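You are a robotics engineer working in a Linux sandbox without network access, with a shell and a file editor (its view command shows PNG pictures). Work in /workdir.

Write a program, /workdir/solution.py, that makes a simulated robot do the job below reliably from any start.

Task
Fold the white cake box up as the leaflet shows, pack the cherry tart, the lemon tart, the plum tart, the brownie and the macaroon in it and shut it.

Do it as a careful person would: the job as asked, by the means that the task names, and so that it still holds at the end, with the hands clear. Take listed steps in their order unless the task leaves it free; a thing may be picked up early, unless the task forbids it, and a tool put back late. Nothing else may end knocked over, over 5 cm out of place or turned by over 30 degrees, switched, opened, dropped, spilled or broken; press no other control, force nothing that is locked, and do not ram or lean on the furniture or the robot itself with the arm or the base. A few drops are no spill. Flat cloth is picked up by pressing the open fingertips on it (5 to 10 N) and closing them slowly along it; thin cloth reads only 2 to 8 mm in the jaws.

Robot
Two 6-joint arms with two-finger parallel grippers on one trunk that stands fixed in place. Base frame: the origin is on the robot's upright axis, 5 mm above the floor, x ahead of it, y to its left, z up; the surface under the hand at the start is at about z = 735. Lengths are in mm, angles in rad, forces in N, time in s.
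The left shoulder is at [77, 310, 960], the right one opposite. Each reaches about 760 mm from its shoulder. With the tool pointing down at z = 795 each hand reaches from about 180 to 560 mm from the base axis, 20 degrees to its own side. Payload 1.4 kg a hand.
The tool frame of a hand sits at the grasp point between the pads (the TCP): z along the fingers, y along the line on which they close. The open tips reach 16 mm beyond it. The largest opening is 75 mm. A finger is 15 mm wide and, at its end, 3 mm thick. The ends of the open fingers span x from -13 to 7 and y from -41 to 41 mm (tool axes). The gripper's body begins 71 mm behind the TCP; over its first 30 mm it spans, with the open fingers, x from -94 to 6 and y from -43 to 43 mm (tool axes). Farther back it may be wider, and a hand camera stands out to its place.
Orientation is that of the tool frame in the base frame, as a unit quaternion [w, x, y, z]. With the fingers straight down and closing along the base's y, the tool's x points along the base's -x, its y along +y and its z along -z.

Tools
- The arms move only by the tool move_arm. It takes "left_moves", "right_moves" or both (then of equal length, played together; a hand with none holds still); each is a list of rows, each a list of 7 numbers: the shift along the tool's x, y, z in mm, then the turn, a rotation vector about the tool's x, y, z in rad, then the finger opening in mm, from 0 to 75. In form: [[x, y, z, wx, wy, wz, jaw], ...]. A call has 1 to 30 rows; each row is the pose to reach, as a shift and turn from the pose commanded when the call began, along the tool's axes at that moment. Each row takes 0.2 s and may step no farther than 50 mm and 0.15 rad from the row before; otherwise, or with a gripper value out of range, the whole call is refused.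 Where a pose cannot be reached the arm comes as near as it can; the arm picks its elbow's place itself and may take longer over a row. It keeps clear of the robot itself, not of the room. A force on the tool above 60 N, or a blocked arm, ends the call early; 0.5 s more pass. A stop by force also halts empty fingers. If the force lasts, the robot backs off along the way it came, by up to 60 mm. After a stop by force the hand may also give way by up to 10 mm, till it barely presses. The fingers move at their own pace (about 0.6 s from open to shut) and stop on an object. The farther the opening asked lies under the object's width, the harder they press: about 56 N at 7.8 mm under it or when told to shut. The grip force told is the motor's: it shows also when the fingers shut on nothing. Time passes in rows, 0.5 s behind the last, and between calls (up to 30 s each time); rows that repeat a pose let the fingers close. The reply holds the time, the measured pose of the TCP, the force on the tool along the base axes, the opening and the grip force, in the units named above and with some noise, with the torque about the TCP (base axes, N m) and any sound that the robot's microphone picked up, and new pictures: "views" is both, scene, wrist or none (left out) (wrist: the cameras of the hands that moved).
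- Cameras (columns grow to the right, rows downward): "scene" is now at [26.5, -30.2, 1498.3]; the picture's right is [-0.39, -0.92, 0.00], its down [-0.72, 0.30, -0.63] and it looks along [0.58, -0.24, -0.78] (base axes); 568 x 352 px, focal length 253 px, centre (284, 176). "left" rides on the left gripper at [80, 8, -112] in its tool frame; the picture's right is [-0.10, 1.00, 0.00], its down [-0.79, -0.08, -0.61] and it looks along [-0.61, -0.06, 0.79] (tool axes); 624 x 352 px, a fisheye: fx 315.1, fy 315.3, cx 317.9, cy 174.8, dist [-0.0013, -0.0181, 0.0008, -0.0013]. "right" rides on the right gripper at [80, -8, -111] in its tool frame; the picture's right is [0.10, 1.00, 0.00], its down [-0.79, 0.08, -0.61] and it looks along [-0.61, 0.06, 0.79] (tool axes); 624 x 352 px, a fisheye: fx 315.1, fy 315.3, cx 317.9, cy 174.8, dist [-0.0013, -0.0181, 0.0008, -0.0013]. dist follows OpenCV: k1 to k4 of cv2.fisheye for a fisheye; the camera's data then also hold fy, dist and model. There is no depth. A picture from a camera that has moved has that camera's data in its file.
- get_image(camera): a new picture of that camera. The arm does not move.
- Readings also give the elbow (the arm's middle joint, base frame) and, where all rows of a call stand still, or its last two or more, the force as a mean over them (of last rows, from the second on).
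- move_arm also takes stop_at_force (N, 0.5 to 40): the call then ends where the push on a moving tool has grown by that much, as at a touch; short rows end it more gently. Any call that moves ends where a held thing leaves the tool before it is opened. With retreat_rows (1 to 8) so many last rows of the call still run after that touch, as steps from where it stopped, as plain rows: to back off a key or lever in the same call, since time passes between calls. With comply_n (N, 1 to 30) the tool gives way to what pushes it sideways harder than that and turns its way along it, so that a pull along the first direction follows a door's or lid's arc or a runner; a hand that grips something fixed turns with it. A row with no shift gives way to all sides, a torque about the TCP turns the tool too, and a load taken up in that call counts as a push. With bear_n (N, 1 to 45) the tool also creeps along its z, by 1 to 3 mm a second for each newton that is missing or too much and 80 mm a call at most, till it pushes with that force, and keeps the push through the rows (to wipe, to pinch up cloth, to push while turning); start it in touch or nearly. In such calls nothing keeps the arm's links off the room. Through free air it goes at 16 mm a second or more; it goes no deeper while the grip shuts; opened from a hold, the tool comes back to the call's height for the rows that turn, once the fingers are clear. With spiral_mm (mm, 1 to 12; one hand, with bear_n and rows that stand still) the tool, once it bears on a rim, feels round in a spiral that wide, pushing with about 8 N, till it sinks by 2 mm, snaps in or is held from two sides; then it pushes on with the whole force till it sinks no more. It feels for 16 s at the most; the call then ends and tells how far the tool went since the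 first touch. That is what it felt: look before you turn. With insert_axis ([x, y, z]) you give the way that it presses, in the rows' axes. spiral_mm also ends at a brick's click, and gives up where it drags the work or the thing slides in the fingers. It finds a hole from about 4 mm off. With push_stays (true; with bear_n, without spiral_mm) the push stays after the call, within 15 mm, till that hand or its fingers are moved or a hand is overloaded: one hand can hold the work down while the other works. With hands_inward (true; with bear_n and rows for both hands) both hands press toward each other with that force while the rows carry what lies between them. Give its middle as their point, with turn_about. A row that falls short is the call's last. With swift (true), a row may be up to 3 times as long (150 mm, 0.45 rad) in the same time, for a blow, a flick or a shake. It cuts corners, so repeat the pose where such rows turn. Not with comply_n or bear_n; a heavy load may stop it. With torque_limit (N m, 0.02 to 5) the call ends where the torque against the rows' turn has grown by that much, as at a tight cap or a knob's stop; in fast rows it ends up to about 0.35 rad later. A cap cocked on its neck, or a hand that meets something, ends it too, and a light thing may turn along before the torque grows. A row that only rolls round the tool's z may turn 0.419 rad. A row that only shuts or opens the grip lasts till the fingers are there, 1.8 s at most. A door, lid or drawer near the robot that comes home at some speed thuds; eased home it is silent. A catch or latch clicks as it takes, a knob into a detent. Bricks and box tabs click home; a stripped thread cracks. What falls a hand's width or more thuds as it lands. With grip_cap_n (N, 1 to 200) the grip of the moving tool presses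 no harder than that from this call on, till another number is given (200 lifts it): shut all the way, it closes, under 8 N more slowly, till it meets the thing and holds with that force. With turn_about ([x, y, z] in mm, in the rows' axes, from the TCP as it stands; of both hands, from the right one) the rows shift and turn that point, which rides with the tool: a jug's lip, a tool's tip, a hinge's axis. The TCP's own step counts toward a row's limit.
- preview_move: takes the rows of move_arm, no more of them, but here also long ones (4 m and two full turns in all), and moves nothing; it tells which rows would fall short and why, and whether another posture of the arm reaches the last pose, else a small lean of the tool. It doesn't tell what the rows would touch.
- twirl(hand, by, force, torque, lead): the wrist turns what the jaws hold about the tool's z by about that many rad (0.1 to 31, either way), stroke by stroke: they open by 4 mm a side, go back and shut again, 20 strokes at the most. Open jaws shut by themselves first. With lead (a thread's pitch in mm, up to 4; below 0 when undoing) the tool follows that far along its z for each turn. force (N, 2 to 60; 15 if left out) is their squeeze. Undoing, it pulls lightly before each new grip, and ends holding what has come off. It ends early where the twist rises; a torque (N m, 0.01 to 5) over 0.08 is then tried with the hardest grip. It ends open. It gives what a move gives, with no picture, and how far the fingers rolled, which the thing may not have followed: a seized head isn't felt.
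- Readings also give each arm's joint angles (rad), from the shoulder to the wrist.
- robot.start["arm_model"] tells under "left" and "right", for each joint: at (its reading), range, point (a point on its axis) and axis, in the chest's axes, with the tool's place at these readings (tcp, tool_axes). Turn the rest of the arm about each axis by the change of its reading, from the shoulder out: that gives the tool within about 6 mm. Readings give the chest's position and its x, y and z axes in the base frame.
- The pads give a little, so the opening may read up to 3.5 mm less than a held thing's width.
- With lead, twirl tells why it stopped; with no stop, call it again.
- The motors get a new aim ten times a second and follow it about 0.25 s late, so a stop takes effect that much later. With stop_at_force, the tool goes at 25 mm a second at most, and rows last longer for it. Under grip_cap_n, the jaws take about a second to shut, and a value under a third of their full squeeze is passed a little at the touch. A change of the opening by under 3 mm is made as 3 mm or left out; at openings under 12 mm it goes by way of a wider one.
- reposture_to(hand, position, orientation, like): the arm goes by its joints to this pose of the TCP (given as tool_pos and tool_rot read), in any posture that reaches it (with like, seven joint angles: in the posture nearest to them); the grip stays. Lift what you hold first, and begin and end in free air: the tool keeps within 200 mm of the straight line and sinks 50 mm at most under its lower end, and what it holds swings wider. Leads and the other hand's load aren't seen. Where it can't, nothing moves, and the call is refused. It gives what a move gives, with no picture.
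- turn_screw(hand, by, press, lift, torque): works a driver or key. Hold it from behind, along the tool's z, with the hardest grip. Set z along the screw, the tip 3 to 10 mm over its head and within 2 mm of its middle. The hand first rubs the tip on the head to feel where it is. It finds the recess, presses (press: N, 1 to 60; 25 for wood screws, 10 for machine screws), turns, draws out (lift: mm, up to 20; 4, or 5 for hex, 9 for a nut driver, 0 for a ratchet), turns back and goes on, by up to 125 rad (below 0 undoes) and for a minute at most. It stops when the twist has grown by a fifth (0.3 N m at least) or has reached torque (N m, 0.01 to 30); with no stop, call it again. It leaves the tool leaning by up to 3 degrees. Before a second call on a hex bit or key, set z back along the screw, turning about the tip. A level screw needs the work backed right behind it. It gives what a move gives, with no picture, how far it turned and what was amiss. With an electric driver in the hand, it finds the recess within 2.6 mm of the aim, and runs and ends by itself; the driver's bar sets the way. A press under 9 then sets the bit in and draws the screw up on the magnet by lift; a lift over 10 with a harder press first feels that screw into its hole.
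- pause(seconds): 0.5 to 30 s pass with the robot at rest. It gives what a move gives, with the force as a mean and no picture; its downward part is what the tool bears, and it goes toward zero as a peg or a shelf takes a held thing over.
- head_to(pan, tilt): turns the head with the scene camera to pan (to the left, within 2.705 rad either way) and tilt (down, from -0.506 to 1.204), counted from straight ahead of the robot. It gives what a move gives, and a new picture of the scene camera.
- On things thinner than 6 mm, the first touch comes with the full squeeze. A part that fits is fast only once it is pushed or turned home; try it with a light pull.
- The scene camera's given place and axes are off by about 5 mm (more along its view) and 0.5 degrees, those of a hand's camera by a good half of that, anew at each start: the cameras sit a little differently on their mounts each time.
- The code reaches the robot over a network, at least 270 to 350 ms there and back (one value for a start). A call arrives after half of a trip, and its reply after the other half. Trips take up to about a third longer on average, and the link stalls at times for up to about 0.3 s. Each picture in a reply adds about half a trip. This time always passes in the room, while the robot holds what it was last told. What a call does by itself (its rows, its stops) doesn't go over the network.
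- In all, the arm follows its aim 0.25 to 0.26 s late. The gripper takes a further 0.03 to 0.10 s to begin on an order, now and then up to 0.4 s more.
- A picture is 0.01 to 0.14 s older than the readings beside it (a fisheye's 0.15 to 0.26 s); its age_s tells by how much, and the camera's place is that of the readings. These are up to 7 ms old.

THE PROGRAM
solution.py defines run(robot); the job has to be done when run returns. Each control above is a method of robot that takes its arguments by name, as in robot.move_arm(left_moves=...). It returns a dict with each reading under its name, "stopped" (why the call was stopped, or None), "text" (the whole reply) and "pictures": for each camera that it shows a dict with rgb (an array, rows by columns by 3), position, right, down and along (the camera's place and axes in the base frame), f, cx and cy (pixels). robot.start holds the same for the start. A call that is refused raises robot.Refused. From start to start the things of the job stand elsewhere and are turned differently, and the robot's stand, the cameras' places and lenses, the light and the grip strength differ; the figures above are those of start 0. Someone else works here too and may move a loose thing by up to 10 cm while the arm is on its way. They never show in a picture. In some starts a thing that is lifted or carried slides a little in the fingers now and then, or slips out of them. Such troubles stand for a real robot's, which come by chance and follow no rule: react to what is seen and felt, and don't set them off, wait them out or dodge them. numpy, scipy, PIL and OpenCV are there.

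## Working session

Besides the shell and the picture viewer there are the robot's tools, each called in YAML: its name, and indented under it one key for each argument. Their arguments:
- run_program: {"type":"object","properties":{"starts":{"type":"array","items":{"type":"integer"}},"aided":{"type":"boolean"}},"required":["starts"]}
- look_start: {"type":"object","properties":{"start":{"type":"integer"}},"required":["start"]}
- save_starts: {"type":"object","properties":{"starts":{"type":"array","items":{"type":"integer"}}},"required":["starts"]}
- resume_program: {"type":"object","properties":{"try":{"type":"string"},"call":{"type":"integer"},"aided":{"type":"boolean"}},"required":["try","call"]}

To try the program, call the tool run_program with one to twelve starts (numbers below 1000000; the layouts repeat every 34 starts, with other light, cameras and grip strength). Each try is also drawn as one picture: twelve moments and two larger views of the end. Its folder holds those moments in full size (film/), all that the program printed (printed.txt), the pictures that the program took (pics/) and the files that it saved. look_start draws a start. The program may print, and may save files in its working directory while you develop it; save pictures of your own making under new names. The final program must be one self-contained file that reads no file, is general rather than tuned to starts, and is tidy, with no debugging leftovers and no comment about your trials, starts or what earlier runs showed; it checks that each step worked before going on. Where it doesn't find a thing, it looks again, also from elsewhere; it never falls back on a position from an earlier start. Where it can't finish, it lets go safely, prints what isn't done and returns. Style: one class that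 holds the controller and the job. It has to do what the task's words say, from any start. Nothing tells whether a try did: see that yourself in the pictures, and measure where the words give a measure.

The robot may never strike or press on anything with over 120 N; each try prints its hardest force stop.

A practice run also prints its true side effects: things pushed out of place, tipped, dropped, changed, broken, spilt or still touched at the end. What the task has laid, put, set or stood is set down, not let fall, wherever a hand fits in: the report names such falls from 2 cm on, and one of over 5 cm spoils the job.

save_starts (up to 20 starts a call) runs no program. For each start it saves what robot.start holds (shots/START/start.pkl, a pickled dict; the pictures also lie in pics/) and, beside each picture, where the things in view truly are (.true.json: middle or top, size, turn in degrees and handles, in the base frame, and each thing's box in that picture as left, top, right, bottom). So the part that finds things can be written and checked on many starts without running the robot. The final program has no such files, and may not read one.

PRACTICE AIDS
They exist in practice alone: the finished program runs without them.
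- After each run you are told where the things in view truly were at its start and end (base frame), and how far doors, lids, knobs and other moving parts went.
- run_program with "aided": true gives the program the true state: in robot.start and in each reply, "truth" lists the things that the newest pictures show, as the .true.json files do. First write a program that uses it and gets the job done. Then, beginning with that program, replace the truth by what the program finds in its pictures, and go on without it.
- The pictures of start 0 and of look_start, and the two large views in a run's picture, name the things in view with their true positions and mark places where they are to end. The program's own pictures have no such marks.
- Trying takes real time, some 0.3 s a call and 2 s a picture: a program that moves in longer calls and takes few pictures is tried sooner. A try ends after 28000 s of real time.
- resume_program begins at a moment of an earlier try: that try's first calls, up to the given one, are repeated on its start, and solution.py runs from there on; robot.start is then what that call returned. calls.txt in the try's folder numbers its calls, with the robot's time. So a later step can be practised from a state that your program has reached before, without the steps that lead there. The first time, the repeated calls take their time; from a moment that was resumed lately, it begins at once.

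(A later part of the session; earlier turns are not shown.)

View /workdir/runs/024_start5/film.png

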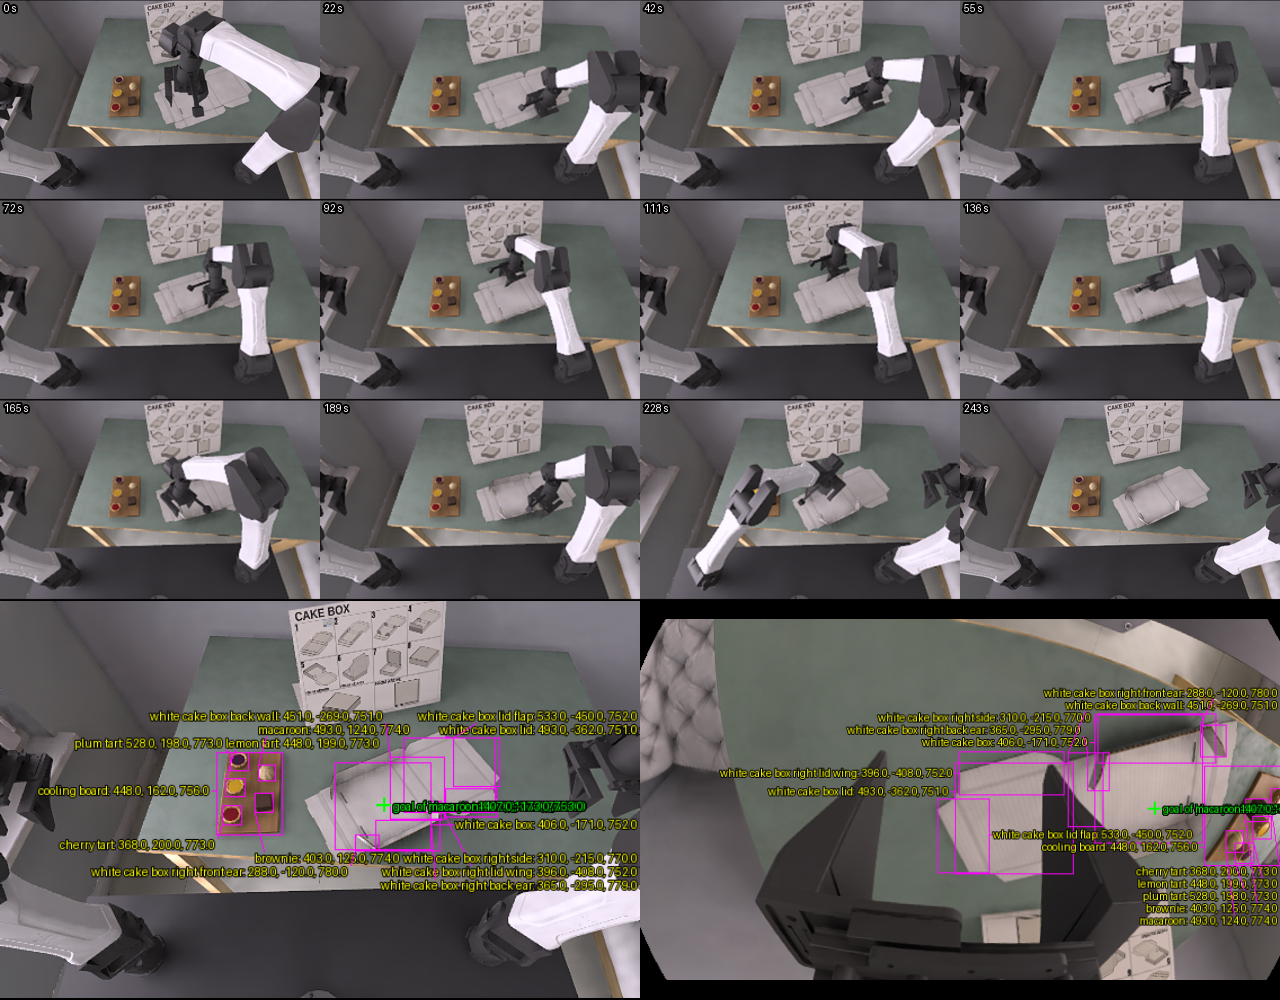

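```bash
cd /workdir && cat >> dev/dbg.py <<'E'
def sync(s,r=None):
    b=s.truth['white cake box']
    if s.tt['white cake box']==s.ncall and not FAKE(s):
        i=[0,1,5]; s.P[i]=0; s.P[:,i]=0; s.x[:2]=b['centre'][:2]; s.x[5]=np.radians(b['yaw']); s.P[i,i]=np.array([1,1,.008])**2
    s.truth_angles()
    if r: s.see(r)
def tipway(C,flip,pitch,finger,sz,lean,jaw,force=(0,0)):
    """the end of the inner (-1) or outer (1) finger's pad at (s,z); force (s,z) exerted"""
    R=about([1,0,0],-lean)@about([0,1,0],-flip*pitch); p=np.array([0,-sz[0],sz[1]])
    M=C@pose(R,p+about([1,0,0],-lean)[:,2]*.1*abs(pitch))@pose(np.diag([-flip,flip,-1.]),[0,-finger*jaw/2,0])@pose(p=-TIP)
    F=C[:3,:3]@[0,-force[0],force[1]]
    return Way(M,float(jaw),np.r_[F,np.cross(apply(C,p)-M[:3,3],F)])
def D(a): return np.array([-np.cos(np.radians(a)),np.sin(np.radians(a))])
def where(s,h,C,tag):
    w=s.reading[h+'_gripper_width']; M=inverse(C)@s.tool(h); a,b=sorted([apply(M,(0.5,k*w/2,16))[1:]*[-1,1] for k in(1,-1)],key=lambda p:p[0])
    print(f"{s.ncall} {tag}: out",a,'in',b,f"w {w:.1f} g {s.reading[h+'_grasp_force']:.1f} F",(C[:3,:3].T@s.reading[h+'_ft_force'])*[1,-1,1],s.tangles(),s.tbox())
E
cat > dev/exp.py <<'E'
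def exp(s):
    Dev.quiet=True
    s.truth['bearL']['now']=0; sync(s)
    r=s.travel('right',s.vantage('right',s.box()[:3,3],260),75,hold=2,views='wrist'); sync(s,r)
    ear(s,'right','bearL'); sync(s)
    f,al=choose(s,'right','inner',38,(0,),25)
    for k in range(4):
        a=s.angle('inner')+s.angle('top'); s.loosen(top=(0,1),inner=(a,1)); rise(s,'right','inner',38,f,al,88,press=24); sync(s)
        if s.angle('inner')+s.angle('top')>18: break
    s.travel('right',PARK['right'])
    r=s.travel('left',s.vantage('left',s.box()[:3,3],205),75,hold=2,views='wrist'); sync(s)
    if r['pictures']: print('tips',s.find_fingertips('left',r['pictures']['left']),s.mount['left'])
    s.see(r)
    r=s.travel('left',s.vantage('left',apply(s.box(),[0,-110,0]),230,(70,-70,40,-40)),75,hold=2,views='wrist'); sync(s,r)
    s.travel('left',PARK['left'])
    R=axes(s,0,(10,20)); hold(s,'right',(10,45),R,25); print('held',s.ncall)
    C=s.crease('front',0); print(C[:3,0]@s.box()[:3,0])
    for flip in (1,-1):
        for pitch in (0,15,-15,25):
            w=lambda *a: tipway(C,flip,pitch,*a)
            print(flip,pitch,[int(s.room('left',[x],s.obstacles(False))) for x in (w(1,(-95,2),45,60),w(1,(-17,10),45,60,(0,-14)),w(1,(-1.5,31),45,60,(14,0)),w(1,(-1.5,31),0,27,(14,-10)),w(1,(-1.5,15),0,10,(10,0)))])
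E
dev/mk.sh dev/exp.py runs/024_start5 66 && python3 dev/fake.py 5 2>&1 | cut -c1-200
```

```text
bearL [(60, -1, 12), (60, -1, 22), (60, -1, 2)]
70 bearL at  box[406, -171, 752] y-156 t0 w 10.0 g 0.0 [-1.8  0.8  0.4]
   ->  box[406, -171, 752] y-156 t0
inner choice [(np.float64(60.0), 1, 0), (-1000.0, -1, 0)]
   K 1.27 balance [(-3.5, 0.03)]
 74 roll to 49 Mx 0.02: in [-32.9 -57.7] out [-32.9 -57.7] tilt 0.0 pitch -4.7 w 0.0 g 0.0 F [ 1.8 -0.8  0.4]  
    ->  box[406, -171, 752] y-156 t0
held 82
-0.9999999999999999
1 0 [60, 49, 40, -1000, -1000]
1 15 [60, 37, 43, 2, 21]
1 -15 [60, 49, 40, -1000, -1000]
1 25 [49, 15, 44, 16, 21]
-1 0 [11, 40, 29, 15, 21]
-1 15 [-1000, -1000, -21, -1000, -1000]
-1 -15 [48, 34, 43, 14, 16]
-1 25 [-1000, -1000, -1000, -1000, -1000]
== start 5 time 307
```

```bash
cd /workdir && python3 - <<'E'
p=open('dev/exp.py').read()
p=p[:p.index("    C=s.crease('front',0)")]
p=p.replace("def exp(s):","def prep(s):")
p+='''def face(a,c,r,off=1.5):
    return np.array([0,1.5])+41.2*D(a)+6.8*D(a+c/2)+r*D(a+c)+off*D(a+c-90)
def exp(s):
    Dev.quiet=True
    if s.ncall==66: prep(s)
    h='left'; flip,pitch=-1,-8; C=s.crease('front',-10); w=lambda *a: tipway(C,flip,pitch,*a)
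    r=s.travel(h,w(1,(-110,40),45,60).pose,60,hold=2,views='wrist'); sync(s,r); C=s.crease('front',-10)
    r=s.move(left=[w(1,(-100,6),45,60),w(1,(-97,1.5),45,60,(0,-2)),w(1,(-68,2),45,60,(2,-1))],speed=50,hold=1,views='wrist'); where(s,h,C,'under')
    def curl(c): return w(1,face(0,c,23,1.5+2*(c>120)),45,60,.009*(8+.37*c/2)/.023*D(c+90))
    for cs in ((30,45,60,75,90),(105,120,135),(150,165,175)):
        r=s.move(left=[curl(c) for c in cs],speed=40,hold=2,views='wrist'); where(s,h,C,f'curl {cs[-1]}')
    s.call('pause',seconds=3)
    r=s.move(left=[w(1,face(0,c,23,4),45,60) for c in (150,120,90)]+[w(1,(-72,25),45,60)],speed=60,hold=2,views='wrist'); where(s,h,C,'rest')
'''
open('dev/exp.py','w').write(p)
E
dev/mk.sh dev/exp.py runs/024_start5 66 && python3 dev/fake.py 5 2>&1 | cut -c1-200 | tail -8
```

```text
    ->  box[406, -171, 752] y-156 t0
held 82
85 under: out [-59.    7.5] in [-17.8  51.1] w 60.0 g 0.0 F [ 0.7 -0.2 -0.8]  box[406, -171, 752] y-156 t0
86 curl 90: out [ 20.5 101.6] in [ 49.3 153.4] w 60.0 g 0.0 F [ 0.7 -0.2 -0.8]  box[406, -171, 752] y-156 t0
87 curl 135: out [-15.7  12.4] in [25.8 55.7] w 60.0 g 0.0 F [ 0.7 -0.2 -0.8]  box[406, -171, 752] y-156 t0
88 curl 175: out [-117.2  -81.3] in [-62.4 -58.5] w 60.0 g 0.0 F [ 0.7 -0.2 -0.8]  box[406, -171, 752] y-156 t0
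90 rest: out [-72.6  25.6] in [-30.1  68. ] w 60.0 g 0.0 F [ 0.7 -0.2 -0.8]  box[406, -171, 752] y-156 t0
== start 5 time 330
```

resume_program:
  try: "024_start5"
  call: 66
  aided: true

```text
start 5: the program ran to its end; ended at 367 s after 33 calls; force stops 0; side effects: cake box is still touched; cake box inner is still touched; picture: runs/025_start5/film.png
truly, at the start (base frame, mm): white cake box middle [427.0, -176.0, 751.0], turned -161.0 degrees; cherry tart middle [368.0, 200.0, 773.0], turned 180.0 degrees; white cake box inside top [427.0, -177.0, 753.0], turned -161.0 degrees; lemon tart middle [448.0, 199.0, 773.0], turned -143.0 degrees; plum tart middle [528.0, 198.0, 773.0], turned -106.0 degrees; brownie middle [403.0, 125.0, 774.0], turned -172.0 degrees; macaroon middle [493.0, 124.0, 774.0], turned 180.0 degrees; white cake box right front ear middle [281.0, -111.0, 751.0], turned to 0.0 degrees (shut 90.0, open 0.0); white cake box wall top middle [384.0, -52.0, 751.0], turned to -0.0 degrees (shut 90.0, open 0.0); white cake box inner wall middle [376.0, -30.0, 751.0], turned to 0.0 degrees (shut 90.0, open 0.0); white cake box front wall middle [392.0, -74.0, 751.0], turned to -0.0 degrees (shut 90.0, open 0.0); white cake box right side middle [316.0, -214.0, 751.0], turned to 0.0 degrees (shut 90.0, open 0.0); white cake box right back ear middle [351.0, -315.0, 751.0], turned to 0.0 degrees (shut 90.0, open 0.0); white cake box left front ear middle [502.0, -35.0, 751.0], turned to 0.0 degrees (shut 90.0, open 0.0); white cake box back wall middle [462.0, -277.0, 751.0], turned to -0.0 degrees (shut 90.0, open 0.0); white cake box left side middle [537.0, -138.0, 751.0], turned to 0.0 degrees (shut 90.0, open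 0.0)
truly, at the end (base frame, mm): white cake box middle [403.0, -177.0, 751.0], turned -151.0 degrees; cherry tart middle [368.0, 200.0, 773.0], turned 180.0 degrees; white cake box inside top [404.0, -178.0, 753.0], turned -151.0 degrees; lemon tart middle [448.0, 199.0, 773.0], turned -143.0 degrees; plum tart middle [528.0, 198.0, 773.0], turned -106.0 degrees; brownie middle [403.0, 125.0, 774.0], turned -172.0 degrees; macaroon middle [493.0, 124.0, 774.0], turned 180.0 degrees; white cake box inner wall middle [329.0, -44.0, 770.0], turned to -0.7 degrees (shut 90.0, open 0.0); white cake box wall top middle [340.0, -63.0, 760.0], turned to 15.8 degrees (shut 90.0, open 0.0); white cake box back wall middle [456.0, -270.0, 752.0], turned to 0.1 degrees (shut 90.0, open 0.0); white cake box front wall middle [351.0, -83.0, 755.0], turned to 9.6 degrees (shut 90.0, open 0.0); white cake box right back ear middle [372.0, -304.0, 779.0], turned to 57.8 degrees (shut 90.0, open 0.0); white cake box right front ear middle [281.0, -136.0, 780.0], turned to 61.7 degrees (shut 90.0, open 0.0); white cake box right side middle [311.0, -229.0, 770.0], turned to 61.1 degrees (shut 90.0, open 0.0); white cake box left back ear middle [525.0, -219.0, 777.0], turned to 54.1 degrees (shut 90.0, open 0.0); white cake box left front ear middle [428.0, -50.0, 778.0], turned to 54.8 degrees (shut 90.0, open 0.0)
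truly, parts that move: white cake box right front ear turns from 90 (shut) to 0 (open) degrees: 0 at the start, 0 to 115.2 on the way, 61.7 at the end; white cake box wall top turns from 90 (shut) to 0 (open) degrees: -0 at the start, -0 to 44.8 on the way, 15.8 at the end; white cake box inner wall turns from 90 (shut) to 0 (open) degrees: 0 at the start, -1.3 to 14.8 on the way, -0.7 at the end; white cake box front wall turns from 90 (shut) to 0 (open) degrees: -0 at the start, -0.1 to 28.5 on the way, 9.6 at the end; white cake box right side turns from 90 (shut) to 0 (open) degrees: 0 at the start, 0 to 118.7 on the way, 61.1 at the end; white cake box right back ear turns from 90 (shut) to 0 (open) degrees: 0 at the start, 0 to 111 on the way, 57.8 at the end; white cake box left front ear turns from 90 (shut) to 0 (open) degrees: 0 at the start, -0.5 to 105.3 on the way, 54.8 at the end; white cake box back wall turns from 90 (shut) to 0 (open) degrees: -0 at the start, -0.1 to 0.1 on the way, 0.1 at the end
   fit [125.9 153.7] box [ 406.5 -170.6  749.4] -155.8
70 bearL at sideR=62 bearR=58 sideL=82 fearL=54 bearL=104 box[408, -172, 751] y-156 t0 w 10.1 g 0.1 [-1.5  0.3 16. ]
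   fit [152. 197.] box [ 406.5 -172.8  749.4] -151.8
   -> sideR=62 bearR=58 sideL=76 fearL=54 bearL=54 box[403, -178, 752] y-151 t0
inner choice [(np.float64(44.45806626799805), 1, 0), (-1000.0, -1, 0)]
   K 0.60 balance [(-3.5, 0.28)]
 74 roll to 49[0.37] Mx -0.00: in [-30.8   2.4] out [25.8 28.7] tilt 24.9 pitch 1.4 w 62.4 g 10.4 F [-2.7  0.3 27.9] top=30 inner=15 sideR=62 fearR=61 bearR=58 sideL=76 fearL=54 
    -> top=10 inner=-1 sideR=62 fearR=61 bearR=58 sideL=76 fearL=54 box[403, -176, 752] y-151 t0
 77 roll to 58[0.31] Mx 0.08: in [-33.    4.5] out [23.7 31.3] tilt 25.3 pitch 0.4 w 62.7 g 13.4 F [-1.7  0.1 29. ] top=37 inner=14 sideR=62 fearR=61 sideL=76 fearL=54 bearL=54 
    -> top=13 inner=-1 sideR=62 fearR=61 sideL=76 fearL=54 bearL=54 box[403, -176, 752] y-151 t0
 80 roll to 58[0.40] Mx 0.09: in [-29.9   1.4] out [23.6 27.4] tilt 25.9 pitch 0.7 w 59.5 g 13.5 F [-2.4  0.7 27.3] top=41 inner=13 sideR=62 fearR=61 sideL=76 fearL=54 bearL=54 
    -> top=16 inner=-1 sideR=62 fearR=61 bearR=58 sideL=76 fearL=54 box[403, -176, 752] y-151 t0
 83 roll to 61[0.41] Mx 0.15: in [-31.4   3.2] out [22.3 28.7] tilt 25.4 pitch 0.4 w 59.4 g 12.4 F [-1.6 -0.5 27.8] top=45 inner=13 sideR=62 fearR=61 bearR=58 sideL=76 fearL=54 
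    -> top=19 inner=-1 sideR=62 fearR=61 bearR=58 sideL=76 fearL=54 box[403, -176, 752] y-151 t0
tips False [-0. -0.  0.]
   fit [161.4 248.4] box [ 403.2 -175.7  749.4] -151.3
held 91
   fit [115.5 147.8] box [ 403.8 -175.9  749.4] -151.3
94 under: out [-99.6   1.9] in [-53.3  40.1] w 60.1 g 1.1 F [ -9.5 -28.7  27.2] top=19 inner=-1 sideR=62 fearR=61 bearR=58 fearL=54 bearL=54 box[403, -176, 751] y-151 t0
95 curl 90: out [ 19.7 103.8] in [ 47.3 157.2] w 60.1 g 0.1 F [1.  0.3 1. ] front=28 top=20 sideR=61 fearR=62 bearR=58 sideL=71 bearL=54 box[403, -177, 751] y-151 t0
96 curl 135: out [-15.9  22.1] in [24.7 66.4] w 60.1 g 0.0 F [-0.4 -2.6  0.8] front=21 top=18 sideR=61 fearR=62 bearR=58 fearL=55 bearL=54 box[403, -177, 751] y-151 t0
97 curl 175: out [-30.2   0.2] in [13.9 39.6] w 59.1 g 0.2 F [-2.9 -2.9 18.3] top=16 inner=-1 sideR=61 fearR=62 bearR=58 fearL=55 bearL=54 box[403, -177, 751] y-151 t0
99 rest: out [-70.7  28.6] in [-28.8  71.7] w 60.1 g 0.0 F [ 1.2 -1.5  1.2] front=10 top=16 inner=-1 sideR=61 fearR=62 bearR=58 fearL=55 bearL=54 box[403, -177, 751] y-151 t0
```

```bash
cd /workdir && sed -n '64,70p;82,86p' runs/025_start5/calls.txt; cat > dev/exp.py <<'E'
def corner(s,name):
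    """polar coordinates, about a crease, of the corner that the outer finger takes"""
    C=s.crease(name); P=s.box()@s.panel_poses()['inner' if name in('top','front') else name]
    p=apply(inverse(C)@P,[0,-172.5 if name=='top' else -134.5,1.5])[1:]-[0,1.5]
    return np.hypot(*p)+(1.5 if name=='front' else 0),np.degrees(np.arctan2(p[1],p[0]))
def stroke2(s,h,name,f,along,target,inset,most,press=24,cap=12,wait=0,extra=()):
    L,a0=corner(s,name); C=s.crease(name,along); path=s.stroke(L,inset,a0,target,most); wide=75
    at=lambda *a,**k: s.astride(C,f,inset,*a,**k); t=max(0,path[0][0])
    s.move(**{h:[at(0,wide,70),at(0,wide,5),at(t,wide,-1)._replace(speed=30),at(t,wide,press=press)]},speed=100,hold=1)
    roll=[at(max(0,t),j,press=press)._replace(jaw=j-(.5 if a>target-1 and a>70 else 9)) for t,j,a in path]
    r=s.move(**{h:[roll[0]]*4+roll[1:]},speed=40,hold=1,grip=cap,views='wrist'); where(s,h,C,f'{name} L {L:.0f} from {a0:.0f} to {path[-1][2]:.0f} jaw {path[-1][1]:.0f}')
    for t,j,g in extra:
        r=s.move(**{h:[at(t,j,press=press)]},speed=30,hold=2,grip=g,views='wrist'); where(s,h,C,f'   tilt {t} jaw {j}')
    if wait: s.call('pause',seconds=wait)
    w=s.reading[h+'_gripper_width']
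    r=s.move(**{h:[at(most*.5,(w+wide)/2,press=press/2),at(0,wide,press=8),at(0,wide,3),at(0,wide,70)]},speed=80,hold=2,grip=200,views='wrist')
    sync(s,r); print('    ->',' '.join(f"{n}={s.truth[n]['now']:.0f}" for n in('front','top','inner','fearR','fearL','sideR','sideL')),s.tbox())
def exp(s):
    Dev.quiet=True; sync(s)
    stroke2(s,'right','top',1,0,100,26,32)
    stroke2(s,'right','top',1,0,120,32,32)
    stroke2(s,'right','top',1,0,120,36,32,extra=((32,28,16),(32,23,16),(32,18,16)),wait=3)
    print('curled',s.ncall)
    stroke2(s,'right','front',1,0,96,12,28)
    stroke2(s,'right','front',1,0,96,24,32)
    stroke2(s,'right','front',1,0,99,32,32,wait=3)
E
dev/mk.sh dev/exp.py runs/025_start5 84 && python3 dev/fake.py 5 2>&1 | cut -c1-200 | grep -v "\->"
```

```text
64 234.4 s move_arm
65 241.6 s move_arm
66 242.6 s move_arm
67 246.9 s move_arm
68 251.2 s move_arm
69 253.9 s move_arm
70 260.6 s move_arm
82 301.3 s move_arm
83 305.0 s move_arm
84 308.4 s move_arm
85 313.5 s move_arm
86 320.4 s move_arm
86 top L 45 from 18 to 71 jaw 57: out [ 10.3 -40.9] in [ 54.2 -59. ] w 47.6 g 0.0 F [ 3.1 -0.3 -1. ]  box[403, -176, 752] y-151 t0
89 top L 45 from 18 to 77 jaw 59: out [ 13.5 -39.8] in [ 59.4 -59. ] w 49.9 g 0.0 F [ 3.1 -0.3 -1. ]  box[403, -176, 752] y-151 t0
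92 top L 45 from 18 to 81 jaw 60: out [ 16.  -39.2] in [ 63.  -58.9] w 51.1 g 0.0 F [ 3.1 -0.3 -1. ]  box[403, -176, 752] y-151 t0
93    tilt 32 jaw 28: out [ 44.9 -53.8] in [ 70.9 -63.9] w 28.0 g 0.0 F [ 3.1 -0.3 -1. ]  box[403, -176, 752] y-151 t0
94    tilt 32 jaw 23: out [ 49.1 -54.4] in [ 70.5 -62.6] w 23.0 g 0.0 F [ 3.1 -0.3 -1. ]  box[403, -176, 752] y-151 t0
95    tilt 32 jaw 18: out [ 54.1 -55.3] in [ 70.9 -61.7] w 18.0 g 0.0 F [ 3.1 -0.3 -1. ]  box[403, -176, 752] y-151 t0
curled 97
99 front L 49 from 3 to 42 jaw 58: out [-12.8 -39.2] in [ 32.7 -56.4] w 48.7 g 0.0 F [ 3.1 -0.3 -1. ]  box[403, -176, 752] y-151 t0
102 front L 49 from 3 to 54 jaw 65: out [ -3.1 -36.7] in [ 48.4 -59.2] w 56.3 g 0.0 F [ 3.1 -0.3 -1. ]  box[403, -176, 752] y-151 t0
105 front L 49 from 3 to 60 jaw 70: out [ -0.6 -34.2] in [ 55.2 -59.1] w 61.2 g 0.0 F [ 3.1 -0.3 -1. ]  box[403, -176, 752] y-151 t0
== start 5 time 382
```

```bash
cd /workdir && python3 - <<'E'
p=open('dev/exp.py').read()
p=p.replace("    L,a0=corner(s,name); C=s.crease(name,along);","    C=s.crease(name,along); P=apply(inverse(C),s.box_points()); inset=min(inset,67-P[abs(P[:,0])<30,1].max()); print('  inset',round(inset))\n    L,a0=corner(s,name);")
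open('dev/exp.py','w').write(p)
E
dev/mk.sh dev/exp.py runs/025_start5 84 && python3 dev/fake.py 5 2>&1 | cut -c1-200 | tail -3
```

```text
105 front L 49 from 3 to 33 jaw 40: out [ -8.  -49.9] in [ 20.8 -61.3] w 31.0 g 0.0 F [ 3.1 -0.3 -1. ]  box[403, -176, 752] y-151 t0
    -> front=0 top=19 inner=-1 fearR=61 fearL=54 sideR=62 sideL=76 box[403, -176, 752] y-151 t0
== start 5 time 384
```

resume_program:
  try: "025_start5"
  call: 84
  aided: true

```text
start 5: the program ran to its end; ended at 395 s after 23 calls; force stops 0; side effects: none; picture: runs/026_start5/film.png
truly, at the start (base frame, mm): white cake box middle [427.0, -176.0, 751.0], turned -161.0 degrees; cherry tart middle [368.0, 200.0, 773.0], turned 180.0 degrees; white cake box inside top [427.0, -177.0, 753.0], turned -161.0 degrees; lemon tart middle [448.0, 199.0, 773.0], turned -143.0 degrees; plum tart middle [528.0, 198.0, 773.0], turned -106.0 degrees; brownie middle [403.0, 125.0, 774.0], turned -172.0 degrees; macaroon middle [493.0, 124.0, 774.0], turned 180.0 degrees; white cake box right front ear middle [281.0, -111.0, 751.0], turned to 0.0 degrees (shut 90.0, open 0.0); white cake box wall top middle [384.0, -52.0, 751.0], turned to -0.0 degrees (shut 90.0, open 0.0); white cake box inner wall middle [376.0, -30.0, 751.0], turned to 0.0 degrees (shut 90.0, open 0.0); white cake box front wall middle [392.0, -74.0, 751.0], turned to -0.0 degrees (shut 90.0, open 0.0); white cake box right side middle [316.0, -214.0, 751.0], turned to 0.0 degrees (shut 90.0, open 0.0); white cake box right back ear middle [351.0, -315.0, 751.0], turned to 0.0 degrees (shut 90.0, open 0.0); white cake box left front ear middle [502.0, -35.0, 751.0], turned to 0.0 degrees (shut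 90.0, open 0.0); white cake box back wall middle [462.0, -277.0, 751.0], turned to -0.0 degrees (shut 90.0, open 0.0); white cake box left side middle [537.0, -138.0, 751.0], turned to 0.0 degrees (shut 90.0, open 0.0)
truly, at the end (base frame, mm): white cake box middle [405.0, -177.0, 752.0], turned -151.0 degrees; cherry tart middle [368.0, 200.0, 773.0], turned 180.0 degrees; white cake box inside top [405.0, -179.0, 753.0], turned -151.0 degrees; lemon tart middle [448.0, 199.0, 773.0], turned -143.0 degrees; plum tart middle [528.0, 198.0, 773.0], turned -106.0 degrees; brownie middle [403.0, 125.0, 774.0], turned -172.0 degrees; macaroon middle [493.0, 124.0, 774.0], turned 180.0 degrees; white cake box inner wall middle [353.0, -85.0, 802.0], turned to -0.2 degrees (shut 90.0, open 0.0); white cake box wall top middle [347.0, -76.0, 781.0], turned to 77.8 degrees (shut 90.0, open 0.0); white cake box front wall middle [354.0, -88.0, 765.0], turned to 39.7 degrees (shut 90.0, open 0.0); white cake box right front ear middle [285.0, -138.0, 781.0], turned to 67.5 degrees (shut 90.0, open 0.0); white cake box left front ear middle [429.0, -56.0, 778.0], turned to 66.1 degrees (shut 90.0, open 0.0); white cake box left side middle [494.0, -127.0, 771.0], turned to 72.0 degrees (shut 90.0, open 0.0); white cake box right side middle [312.0, -229.0, 770.0], turned to 61.8 degrees (shut 90.0, open 0.0); white cake box right back ear middle [374.0, -304.0, 779.0], turned to 57.7 degrees (shut 90.0, open 0.0); white cake box left back ear middle [526.0, -220.0, 777.0], turned to 53.9 degrees (shut 90.0, open 0.0)
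truly, parts that move: white cake box right front ear turns from 90 (shut) to 0 (open) degrees: 0 at the start, 0 to 112.2 on the way, 67.5 at the end; white cake box wall top turns from 90 (shut) to 0 (open) degrees: -0 at the start, -0 to 142.7 on the way, 77.8 at the end; white cake box inner wall turns from 90 (shut) to 0 (open) degrees: 0 at the start, -1.3 to 14.8 on the way, -0.2 at the end; white cake box front wall turns from 90 (shut) to 0 (open) degrees: -0 at the start, -0.1 to 89.1 on the way, 39.7 at the end; white cake box right side turns from 90 (shut) to 0 (open) degrees: 0 at the start, 0 to 61.8 on the way, 61.8 at the end; white cake box right back ear turns from 90 (shut) to 0 (open) degrees: 0 at the start, 0 to 58 on the way, 57.7 at the end; white cake box left front ear turns from 90 (shut) to 0 (open) degrees: 0 at the start, 0 to 106.4 on the way, 66.1 at the end; white cake box back wall turns from 90 (shut) to 0 (open) degrees: -0 at the start, -0.1 to -0 on the way, 0 at the end
58 sideL=76 fearL=54 box[403, -176, 752] y-151 t0
   fit [128.8 157.8] box [ 402.9 -175.2  749.4] -151.1
    -> front=0 top=28 inner=0 fearR=61 fearL=54 sideR=62 sideL=76 box[403, -176, 752] y-151 t0
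  inset 32
89 top L 45 from 28 to 92 jaw 50: out [-4. 24.] in [30.3  2.3] w 40.5 g 0.0 F [ 2.3  0.7 26.9] top=90 inner=12 sideR=62 fearR=61 sideL=76 fearL=54 bearL=54 box[403, -176, 752] y-151 t0
   fit [119.8 155.8] box [ 404.  -178.6  749.4] -151.1
    -> front=0 top=44 inner=1 fearR=61 fearL=54 sideR=62 sideL=76 box[404, -179, 752] y-151 t0
  inset 36
92 top L 45 from 45 to 120 jaw 33: out [ 9.9 18.9] in [37.2  2.2] w 32.1 g 0.0 F [-2.  -0.6 28.1] top=114 inner=6 sideR=62 fearR=70 sideL=76 fearL=68 bearL=54 box[404, -178, 752] y-151 t0
93    tilt 32 jaw 28: out [13.1 17.3] in [37.4  2.3] w 28.6 g 0.1 F [-1.3 -2.  26.1] top=120 inner=7 sideR=62 fearR=76 sideL=76 fearL=76 bearL=54 box[404, -178, 752] y-151 t0
94    tilt 32 jaw 23: out [17.8 14.3] in [37.4  2.1] w 23.0 g 0.0 F [-2.3 -1.4 27.1] top=135 inner=7 sideR=62 fearR=86 sideL=76 fearL=86 bearL=54 box[404, -178, 752] y-151 t0
95    tilt 32 jaw 18: out [20.8 12.5] in [37.5  2.1] w 19.7 g 0.0 F [-0.4 -0.4 26.3] top=143 inner=7 sideR=62 fearR=90 sideL=76 fearL=90 bearL=54 box[404, -178, 752] y-151 t0
   fit [142.9 185.9] box [ 403.9 -177.5  749.4] -151.0
    -> front=0 top=83 inner=1 fearR=62 fearL=55 sideR=62 sideL=76 box[404, -178, 752] y-151 t0
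curled 97
  inset 12
99 front L 44 from 9 to 50 jaw 51: out [-31.2  25.5] in [12.5  2.6] w 49.3 g 11.6 F [-2.1 -0.7 26.9] front=34 top=95 inner=0 sideR=62 fearR=78 sideL=76 fearL=68 bearL=54 box[404, -177, 751] y-150 t0
   fit [108.5 141.5] box [ 403.9 -176.7  749.4] -150.9
    -> front=12 top=83 inner=0 fearR=62 fearL=55 sideR=62 sideL=76 box[404, -177, 752] y-151 t0
  inset 24
102 front L 44 from 21 to 74 jaw 53: out [-19.3  30.2] in [25.6  2.2] w 52.8 g 8.0 F [-1.  -0.6 27.8] front=65 top=80 sideR=62 fearR=93 bearR=58 sideL=72 fearL=85 box[404, -177, 751] y-151 t0
   fit [156.1 186.1] box [ 403.8 -176.6  749.4] -150.9
    -> front=31 top=83 inner=0 fearR=63 fearL=60 sideR=62 sideL=72 box[404, -177, 752] y-151 t0
  inset 32
105 front L 44 from 40 to 99 jaw 45: out [-7.8 27.1] in [29.7  2.5] w 44.9 g 8.7 F [-0.8 -0.4 26.3] front=89 top=58 sideR=62 fearR=112 sideL=72 fearL=106 bearL=54 box[404, -176, 751] y-151 t0
   fit [157.1 184.9] box [ 405.  -177.   749.4] -151.0
    -> front=40 top=78 inner=-0 fearR=68 fearL=66 sideR=62 sideL=72 box[405, -177, 752] y-151 t0
```

```bash
cd /workdir && cp dev/exp.py dev/exp_stroke2.py && cat > dev/exp.py <<'E'
def exp(s):
    Dev.quiet=True; sync(s); h='left'; flip,pitch=-1,-8
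    if s.ncall==107:
        R=axes(s,0,(10,20)); hold(s,'right',(10,45),R,25); print('held',s.ncall)
        C=s.crease('front',-10); w=lambda *a: tipway(C,flip,pitch,*a)
        r=s.travel(h,w(1,(-70,55),45,70).pose,70,hold=2,views='wrist'); sync(s,r); print('above',s.ncall)
    C=s.crease('front',-10); w=lambda *a: tipway(C,flip,pitch,*a)
    def go(tag,*ways,**k):
        r=s.move(left=list(ways),speed=k.pop('speed',40),hold=2,views='wrist',**k); where(s,h,C,tag)
    face=lambda a,r: np.array([0,1.5])+r*D(a)+1.5*D(a-90)
    go('near',w(1,(-42,22),45,70),w(1,(-26,14),45,70))
    for a,f in ((55,3),(72,5),(90,7),(90,10)): go(f'push {a} {f}',w(1,face(a,27),45,70,f*D(a+90)))
    go('close',w(1,face(90,27),45,42,(10,0)))
    go('roll 25',w(1,face(90,27),35,37,(10,-2)),w(1,face(90,27),25,33,(10,-4)))
    go('roll 10',w(1,face(90,27),10,30,(10,-6)))
    go('down',w(1,face(90,17),0,26,(10,-6)))
    go('down',w(1,face(90,10),0,20,(10,-4)))
    go('squeeze',*[w(1,face(90,10),0,3,(10,-2))]*5,grip=25)
    go('open',w(1,face(90,10),0,35,(0,0)),w(1,(-8,12),0,35),w(1,(-8,80),0,35),grip=200)
E
dev/mk.sh dev/exp.py runs/026_start5 107 && python3 dev/fake.py 5 2>&1 | cut -c1-200 | tail -3; tail -2 runs/026_start5/calls.txt
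```

```text
122 squeeze: out [88.3 43.2] in [91.1 44.2] w 3.0 g 0.1 F [ 1.4 -0.9  2. ]  box[405, -177, 752] y-151 t0
123 open: out [-7.9 80.2] in [27.1 80.2] w 35.0 g 0.1 F [ 1.4 -0.9  2. ]  box[405, -177, 752] y-151 t0
== start 5 time 437
106 391.4 s pause
107 395.1 s move_arm
```

resume_program:
  try: "026_start5"
  call: 107
  aided: true

```text
start 5: the program ran to its end; ended at 401 s after 2 calls; force stops 0; side effects: none; picture: runs/027_start5/film.png
truly, at the start (base frame, mm): white cake box middle [427.0, -176.0, 751.0], turned -161.0 degrees; cherry tart middle [368.0, 200.0, 773.0], turned 180.0 degrees; white cake box inside top [427.0, -177.0, 753.0], turned -161.0 degrees; lemon tart middle [448.0, 199.0, 773.0], turned -143.0 degrees; plum tart middle [528.0, 198.0, 773.0], turned -106.0 degrees; brownie middle [403.0, 125.0, 774.0], turned -172.0 degrees; macaroon middle [493.0, 124.0, 774.0], turned 180.0 degrees; white cake box right front ear middle [281.0, -111.0, 751.0], turned to 0.0 degrees (shut 90.0, open 0.0); white cake box wall top middle [384.0, -52.0, 751.0], turned to -0.0 degrees (shut 90.0, open 0.0); white cake box inner wall middle [376.0, -30.0, 751.0], turned to 0.0 degrees (shut 90.0, open 0.0); white cake box front wall middle [392.0, -74.0, 751.0], turned to -0.0 degrees (shut 90.0, open 0.0); white cake box right side middle [316.0, -214.0, 751.0], turned to 0.0 degrees (shut 90.0, open 0.0); white cake box right back ear middle [351.0, -315.0, 751.0], turned to 0.0 degrees (shut 90.0, open 0.0); white cake box left front ear middle [502.0, -35.0, 751.0], turned to 0.0 degrees (shut 90.0, open 0.0); white cake box back wall middle [462.0, -277.0, 751.0], turned to -0.0 degrees (shut 90.0, open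 0.0); white cake box left side middle [537.0, -138.0, 751.0], turned to 0.0 degrees (shut 90.0, open 0.0)
truly, at the end (base frame, mm): white cake box middle [442.0, -282.0, 752.0], turned -152.0 degrees; cherry tart middle [368.0, 200.0, 773.0], turned 180.0 degrees; white cake box inside top [443.0, -283.0, 753.0], turned -152.0 degrees; lemon tart middle [448.0, 199.0, 773.0], turned -143.0 degrees; plum tart middle [528.0, 198.0, 773.0], turned -106.0 degrees; brownie middle [403.0, 125.0, 774.0], turned -172.0 degrees; macaroon middle [493.0, 124.0, 774.0], turned 180.0 degrees; white cake box front wall middle [392.0, -188.0, 758.0], turned to 17.3 degrees (shut 90.0, open 0.0); white cake box inner wall middle [385.0, -176.0, 790.0], turned to 0.0 degrees (shut 90.0, open 0.0); white cake box wall top middle [383.0, -172.0, 767.0], turned to 84.2 degrees (shut 90.0, open 0.0); white cake box left front ear middle [468.0, -160.0, 777.0], turned to 60.6 degrees (shut 90.0, open 0.0); white cake box right front ear middle [323.0, -239.0, 780.0], turned to 63.9 degrees (shut 90.0, open 0.0); white cake box left side middle [532.0, -234.0, 772.0], turned to 75.6 degrees (shut 90.0, open 0.0); white cake box right side middle [349.0, -332.0, 770.0], turned to 64.5 degrees (shut 90.0, open 0.0); white cake box back wall middle [493.0, -376.0, 752.0], turned to 0.3 degrees (shut 90.0, open 0.0); white cake box left back ear middle [562.0, -328.0, 776.0], turned to 53.8 degrees (shut 90.0, open 0.0)
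truly, parts that move: white cake box right front ear turns from 90 (shut) to 0 (open) degrees: 0 at the start, 0 to 112.2 on the way, 63.9 at the end; white cake box wall top turns from 90 (shut) to 0 (open) degrees: -0 at the start, -0 to 142.7 on the way, 84.2 at the end; white cake box inner wall turns from 90 (shut) to 0 (open) degrees: 0 at the start, -0.9 to 12.7 on the way, 0 at the end; white cake box front wall turns from 90 (shut) to 0 (open) degrees: -0 at the start, -0.1 to 89.1 on the way, 17.3 at the end; white cake box right side turns from 90 (shut) to 0 (open) degrees: 0 at the start, 0 to 64.5 on the way, 64.5 at the end; white cake box right back ear turns from 90 (shut) to 0 (open) degrees: 0 at the start, 0 to 57.9 on the way, 57.6 at the end; white cake box left front ear turns from 90 (shut) to 0 (open) degrees: 0 at the start, 0 to 106.4 on the way, 60.6 at the end; white cake box back wall turns from 90 (shut) to 0 (open) degrees: -0 at the start, -0.1 to 0.3 on the way, 0.3 at the end
   fit [ 33.9 248.6] box [ 404.4 -177.3  749.4] -151.4
  !! stopped 109 stopped in row 7 (right hand): the held thing left the tool; the commanded pose is now the measured one
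Traceback (most recent call last):
  File "solution.py", line 750, in run
    try: exp(s)
         ~~~^^^
  File "solution.py", line 857, in exp
    R=axes(s,0,(10,20)); hold(s,'right',(10,45),R,25); print('held',s.ncall)
                         ~~~~^^^^^^^^^^^^^^^^^^^^^^^^
  File "solution.py", line 808, in hold
    s.move(**{h:[w(6),w(-1)._replace(speed=30),w(0,press)]},speed=100,hold=1)
    ~~~~~~^^^^^^^^^^^^^^^^^^^^^^^^^^^^^^^^^^^^^^^^^^^^^^^^^^^^^^^^^^^^^^^^^^^
  File "solution.py", line 309, in move
    raise Trouble(f"a move ended early ({reply['stopped'] or 'out of reach'})")
<run_path>.Trouble: a move ended early (stopped in row 7 (right hand): the held thing left the tool; the commanded pose is now the measured one)
```

```bash
cd /workdir && python3 - <<'E'
p=open('dev/p1_arm.py').read()
p=p.replace("for q in np.linspace(a, b, int(np.abs(b - a).max() / .1) + 2)[1:]]","for q in np.linspace(a, b, int(np.abs(b - a).max() / .08) + 2)]")
p=p.replace("routes.append((room, [Way(ends[0], here.jaw), *across, Way(target, jaw, speed=120)]))","routes.append((room, [Way(ends[0], here.jaw), *across[1:], Way(target, jaw, speed=120)]))")
open('dev/p1_arm.py','w').write(p)
p=open('dev/exp.py').read()
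p=p.replace("        R=axes(s,0,(10,20)); hold","        s.move(right=[Way(pose(p=[0,0,40])@s.goal['right'].pose)]); R=axes(s,0,(10,20)); hold")
open('dev/exp.py','w').write(p)
E
dev/mk.sh dev/exp.py runs/026_start5 107 && python3 dev/fake.py 5 2>&1 | cut -c1-200 | tail -2
```

```text
124 open: out [-7.9 80.2] in [27.1 80.2] w 35.0 g 0.1 F [ 1.4 -0.9  2. ]  box[405, -177, 752] y-151 t0
== start 5 time 438
```

resume_program:
  try: "026_start5"
  call: 107
  aided: true

```text
start 5: the program ran to its end; ended at 440 s after 17 calls; force stops 0; side effects: cake box is still touched; picture: runs/028_start5/film.png
truly, at the start (base frame, mm): white cake box middle [427.0, -176.0, 751.0], turned -161.0 degrees; cherry tart middle [368.0, 200.0, 773.0], turned 180.0 degrees; white cake box inside top [427.0, -177.0, 753.0], turned -161.0 degrees; lemon tart middle [448.0, 199.0, 773.0], turned -143.0 degrees; plum tart middle [528.0, 198.0, 773.0], turned -106.0 degrees; brownie middle [403.0, 125.0, 774.0], turned -172.0 degrees; macaroon middle [493.0, 124.0, 774.0], turned 180.0 degrees; white cake box right front ear middle [281.0, -111.0, 751.0], turned to 0.0 degrees (shut 90.0, open 0.0); white cake box wall top middle [384.0, -52.0, 751.0], turned to -0.0 degrees (shut 90.0, open 0.0); white cake box inner wall middle [376.0, -30.0, 751.0], turned to 0.0 degrees (shut 90.0, open 0.0); white cake box front wall middle [392.0, -74.0, 751.0], turned to -0.0 degrees (shut 90.0, open 0.0); white cake box right side middle [316.0, -214.0, 751.0], turned to 0.0 degrees (shut 90.0, open 0.0); white cake box right back ear middle [351.0, -315.0, 751.0], turned to 0.0 degrees (shut 90.0, open 0.0); white cake box left front ear middle [502.0, -35.0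, 751.0], turned to 0.0 degrees (shut 90.0, open 0.0); white cake box back wall middle [462.0, -277.0, 751.0], turned to -0.0 degrees (shut 90.0, open 0.0); white cake box left side middle [537.0, -138.0, 751.0], turned to 0.0 degrees (shut 90.0, open 0.0)
truly, at the end (base frame, mm): white cake box middle [408.0, -182.0, 751.0], turned -150.0 degrees; cherry tart middle [368.0, 200.0, 773.0], turned 180.0 degrees; white cake box inside top [408.0, -184.0, 753.0], turned -150.0 degrees; lemon tart middle [448.0, 199.0, 773.0], turned -143.0 degrees; plum tart middle [528.0, 198.0, 773.0], turned -106.0 degrees; brownie middle [403.0, 125.0, 774.0], turned -172.0 degrees; macaroon middle [493.0, 124.0, 774.0], turned 180.0 degrees; white cake box inner wall middle [353.0, -86.0, 804.0], turned to -1.2 degrees (shut 90.0, open 0.0); white cake box back wall middle [461.0, -275.0, 752.0], turned to 0.1 degrees (shut 90.0, open 0.0); white cake box wall top middle [350.0, -80.0, 781.0], turned to 67.0 degrees (shut 90.0, open 0.0); white cake box front wall middle [357.0, -93.0, 765.0], turned to 39.5 degrees (shut 90.0, open 0.0); white cake box right back ear middle [378.0, -309.0, 779.0], turned to 57.7 degrees (shut 90.0, open 0.0); white cake box right front ear middle [286.0, -142.0, 780.0], turned to 62.7 degrees (shut 90.0, open 0.0); white cake box right side middle [316.0, -235.0, 770.0], turned to 63.1 degrees (shut 90.0, open 0.0); white cake box left back ear middle [532.0, -223.0, 778.0], turned to 53.9 degrees (shut 90.0, open 0.0); white cake box left front ear middle [434.0, -62.0, 780.0], turned to 71.2 degrees (shut 90.0, open 0.0)
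truly, parts that move: white cake box right front ear turns from 90 (shut) to 0 (open) degrees: 0 at the start, 0 to 116.9 on the way, 62.7 at the end; white cake box wall top turns from 90 (shut) to 0 (open) degrees: -0 at the start, -0 to 77.8 on the way, 67 at the end; white cake box inner wall turns from 90 (shut) to 0 (open) degrees: 0 at the start, -1.2 to 0 on the way, -1.2 at the end; white cake box front wall turns from 90 (shut) to 0 (open) degrees: -0 at the start, -0 to 92 on the way, 39.5 at the end; white cake box right side turns from 90 (shut) to 0 (open) degrees: 0 at the start, 0 to 63.1 on the way, 63.1 at the end; white cake box right back ear turns from 90 (shut) to 0 (open) degrees: 0 at the start, 0 to 57.7 on the way, 57.7 at the end; white cake box left front ear turns from 90 (shut) to 0 (open) degrees: 0 at the start, 0 to 111.3 on the way, 71.2 at the end; white cake box back wall turns from 90 (shut) to 0 (open) degrees: -0 at the start, -0 to 0.1 on the way, 0.1 at the end
   fit [210.6 255.6] box [ 405.  -177.   749.4] -151.0
held 110
   fit [51.4 93.7] box [ 405.2 -177.5  749.4] -150.9
above 112
113 near: out [-25.8  15.5] in [23.6 65.1] w 70.0 g 0.0 F [-0.4 -3.1  0.6] front=40 top=78 sideR=62 fearR=68 bearR=58 fearL=66 bearL=54 box[405, -177, 751] y-151 t0
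114 push 55 3: out [-11.8  26.5] in [36.5 77.3] w 70.1 g 1.2 F [-0.6 -3.1 -3.8] front=62 top=75 sideR=62 fearR=86 bearR=58 fearL=79 bearL=54 box[405, -177, 751] y-151 t0
115 push 72 5: out [-6.3 29.6] in [42.4 80.7] w 70.6 g 2.6 F [ 0.7 -4.1 -3.4] front=74 top=69 sideR=62 fearR=95 bearR=58 fearL=90 bearL=54 box[405, -177, 751] y-151 t0
116 push 90 7: out [ 0.4 30.6] in [49.8 81. ] w 70.6 g 2.8 F [  0.  -10.4  -1.2] front=88 top=60 sideR=62 fearR=111 bearR=58 fearL=106 bearL=54 box[405, -177, 751] y-151 t0
117 push 90 10: out [ 3.5 31.3] in [52.2 82.4] w 70.6 g 3.8 F [ -0.6 -12.9  -1. ] front=92 top=57 sideR=62 fearR=117 bearR=58 fearL=111 bearL=54 box[405, -178, 751] y-151 t0
118 close: out [58.  93.5] in [ 78. 130.] w 41.6 g 0.0 F [ 0.4 -1.1 -0.4] front=52 top=67 sideR=62 fearR=72 bearR=58 sideL=66 bearL=54 box[408, -182, 751] y-150 t0
119 roll 25: out [68.8 70.3] in [93.4 91.7] w 32.6 g 0.0 F [ 0.3 -2.4  0.5] front=52 top=67 sideR=62 fearR=72 bearR=58 sideL=66 bearL=54 box[408, -182, 751] y-150 t0
120 roll 10: out [75.8 46.7] in [102.1  60. ] w 29.5 g 0.1 F [-0.2 -2.9 -0.1] front=52 top=67 sideR=62 fearR=72 bearR=58 sideL=66 bearL=54 box[408, -182, 751] y-150 t0
121 down: out [83.3 28.5] in [107.6  36.5] w 25.6 g 0.1 F [-0.1 -7.6 -0. ] front=52 top=67 sideR=62 fearR=72 bearR=58 sideL=66 bearL=54 box[408, -182, 751] y-150 t0
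122 down: out [81.7 23.4] in [100.4  29.5] w 19.6 g 0.0 F [-0.1  5.5  0.2] front=52 top=67 sideR=62 fearR=72 bearR=58 sideL=66 bearL=54 box[408, -182, 751] y-150 t0
123 squeeze: out [86.6 37.3] in [88.6 38. ] w 2.2 g 0.0 F [-0.2  5.3 -0.8] front=52 top=67 sideR=62 fearR=72 bearR=58 sideL=66 bearL=54 box[408, -182, 751] y-150 t0
124 open: out [-7.6 79.5] in [27.7 79.4] w 35.3 g 0.1 F [-0.4  3.1 -0.1] front=40 top=67 inner=-1 sideR=63 fearR=63 bearR=58 fearL=71 bearL=54 box[408, -182, 751] y-150 t0
```

```bash
cd /workdir && ls runs/028_start5/pics | grep png | tr '\n' ' '; rm -f /tmp/*.png; F=($(ls runs/028_start5/pics/*left.png)); python3 dev/mont.py /tmp/m.png 2 1 ${F[-13]} ${F[-11]} ${F[-8]} ${F[-7]}
```

```text
149_right.png 151_right.png 154_left.png 156_left.png 157_left.png 158_left.png 159_left.png 160_left.png 161_left.png 162_left.png 163_left.png 164_left.png 165_left.png 166_left.png 168_left.png 
```

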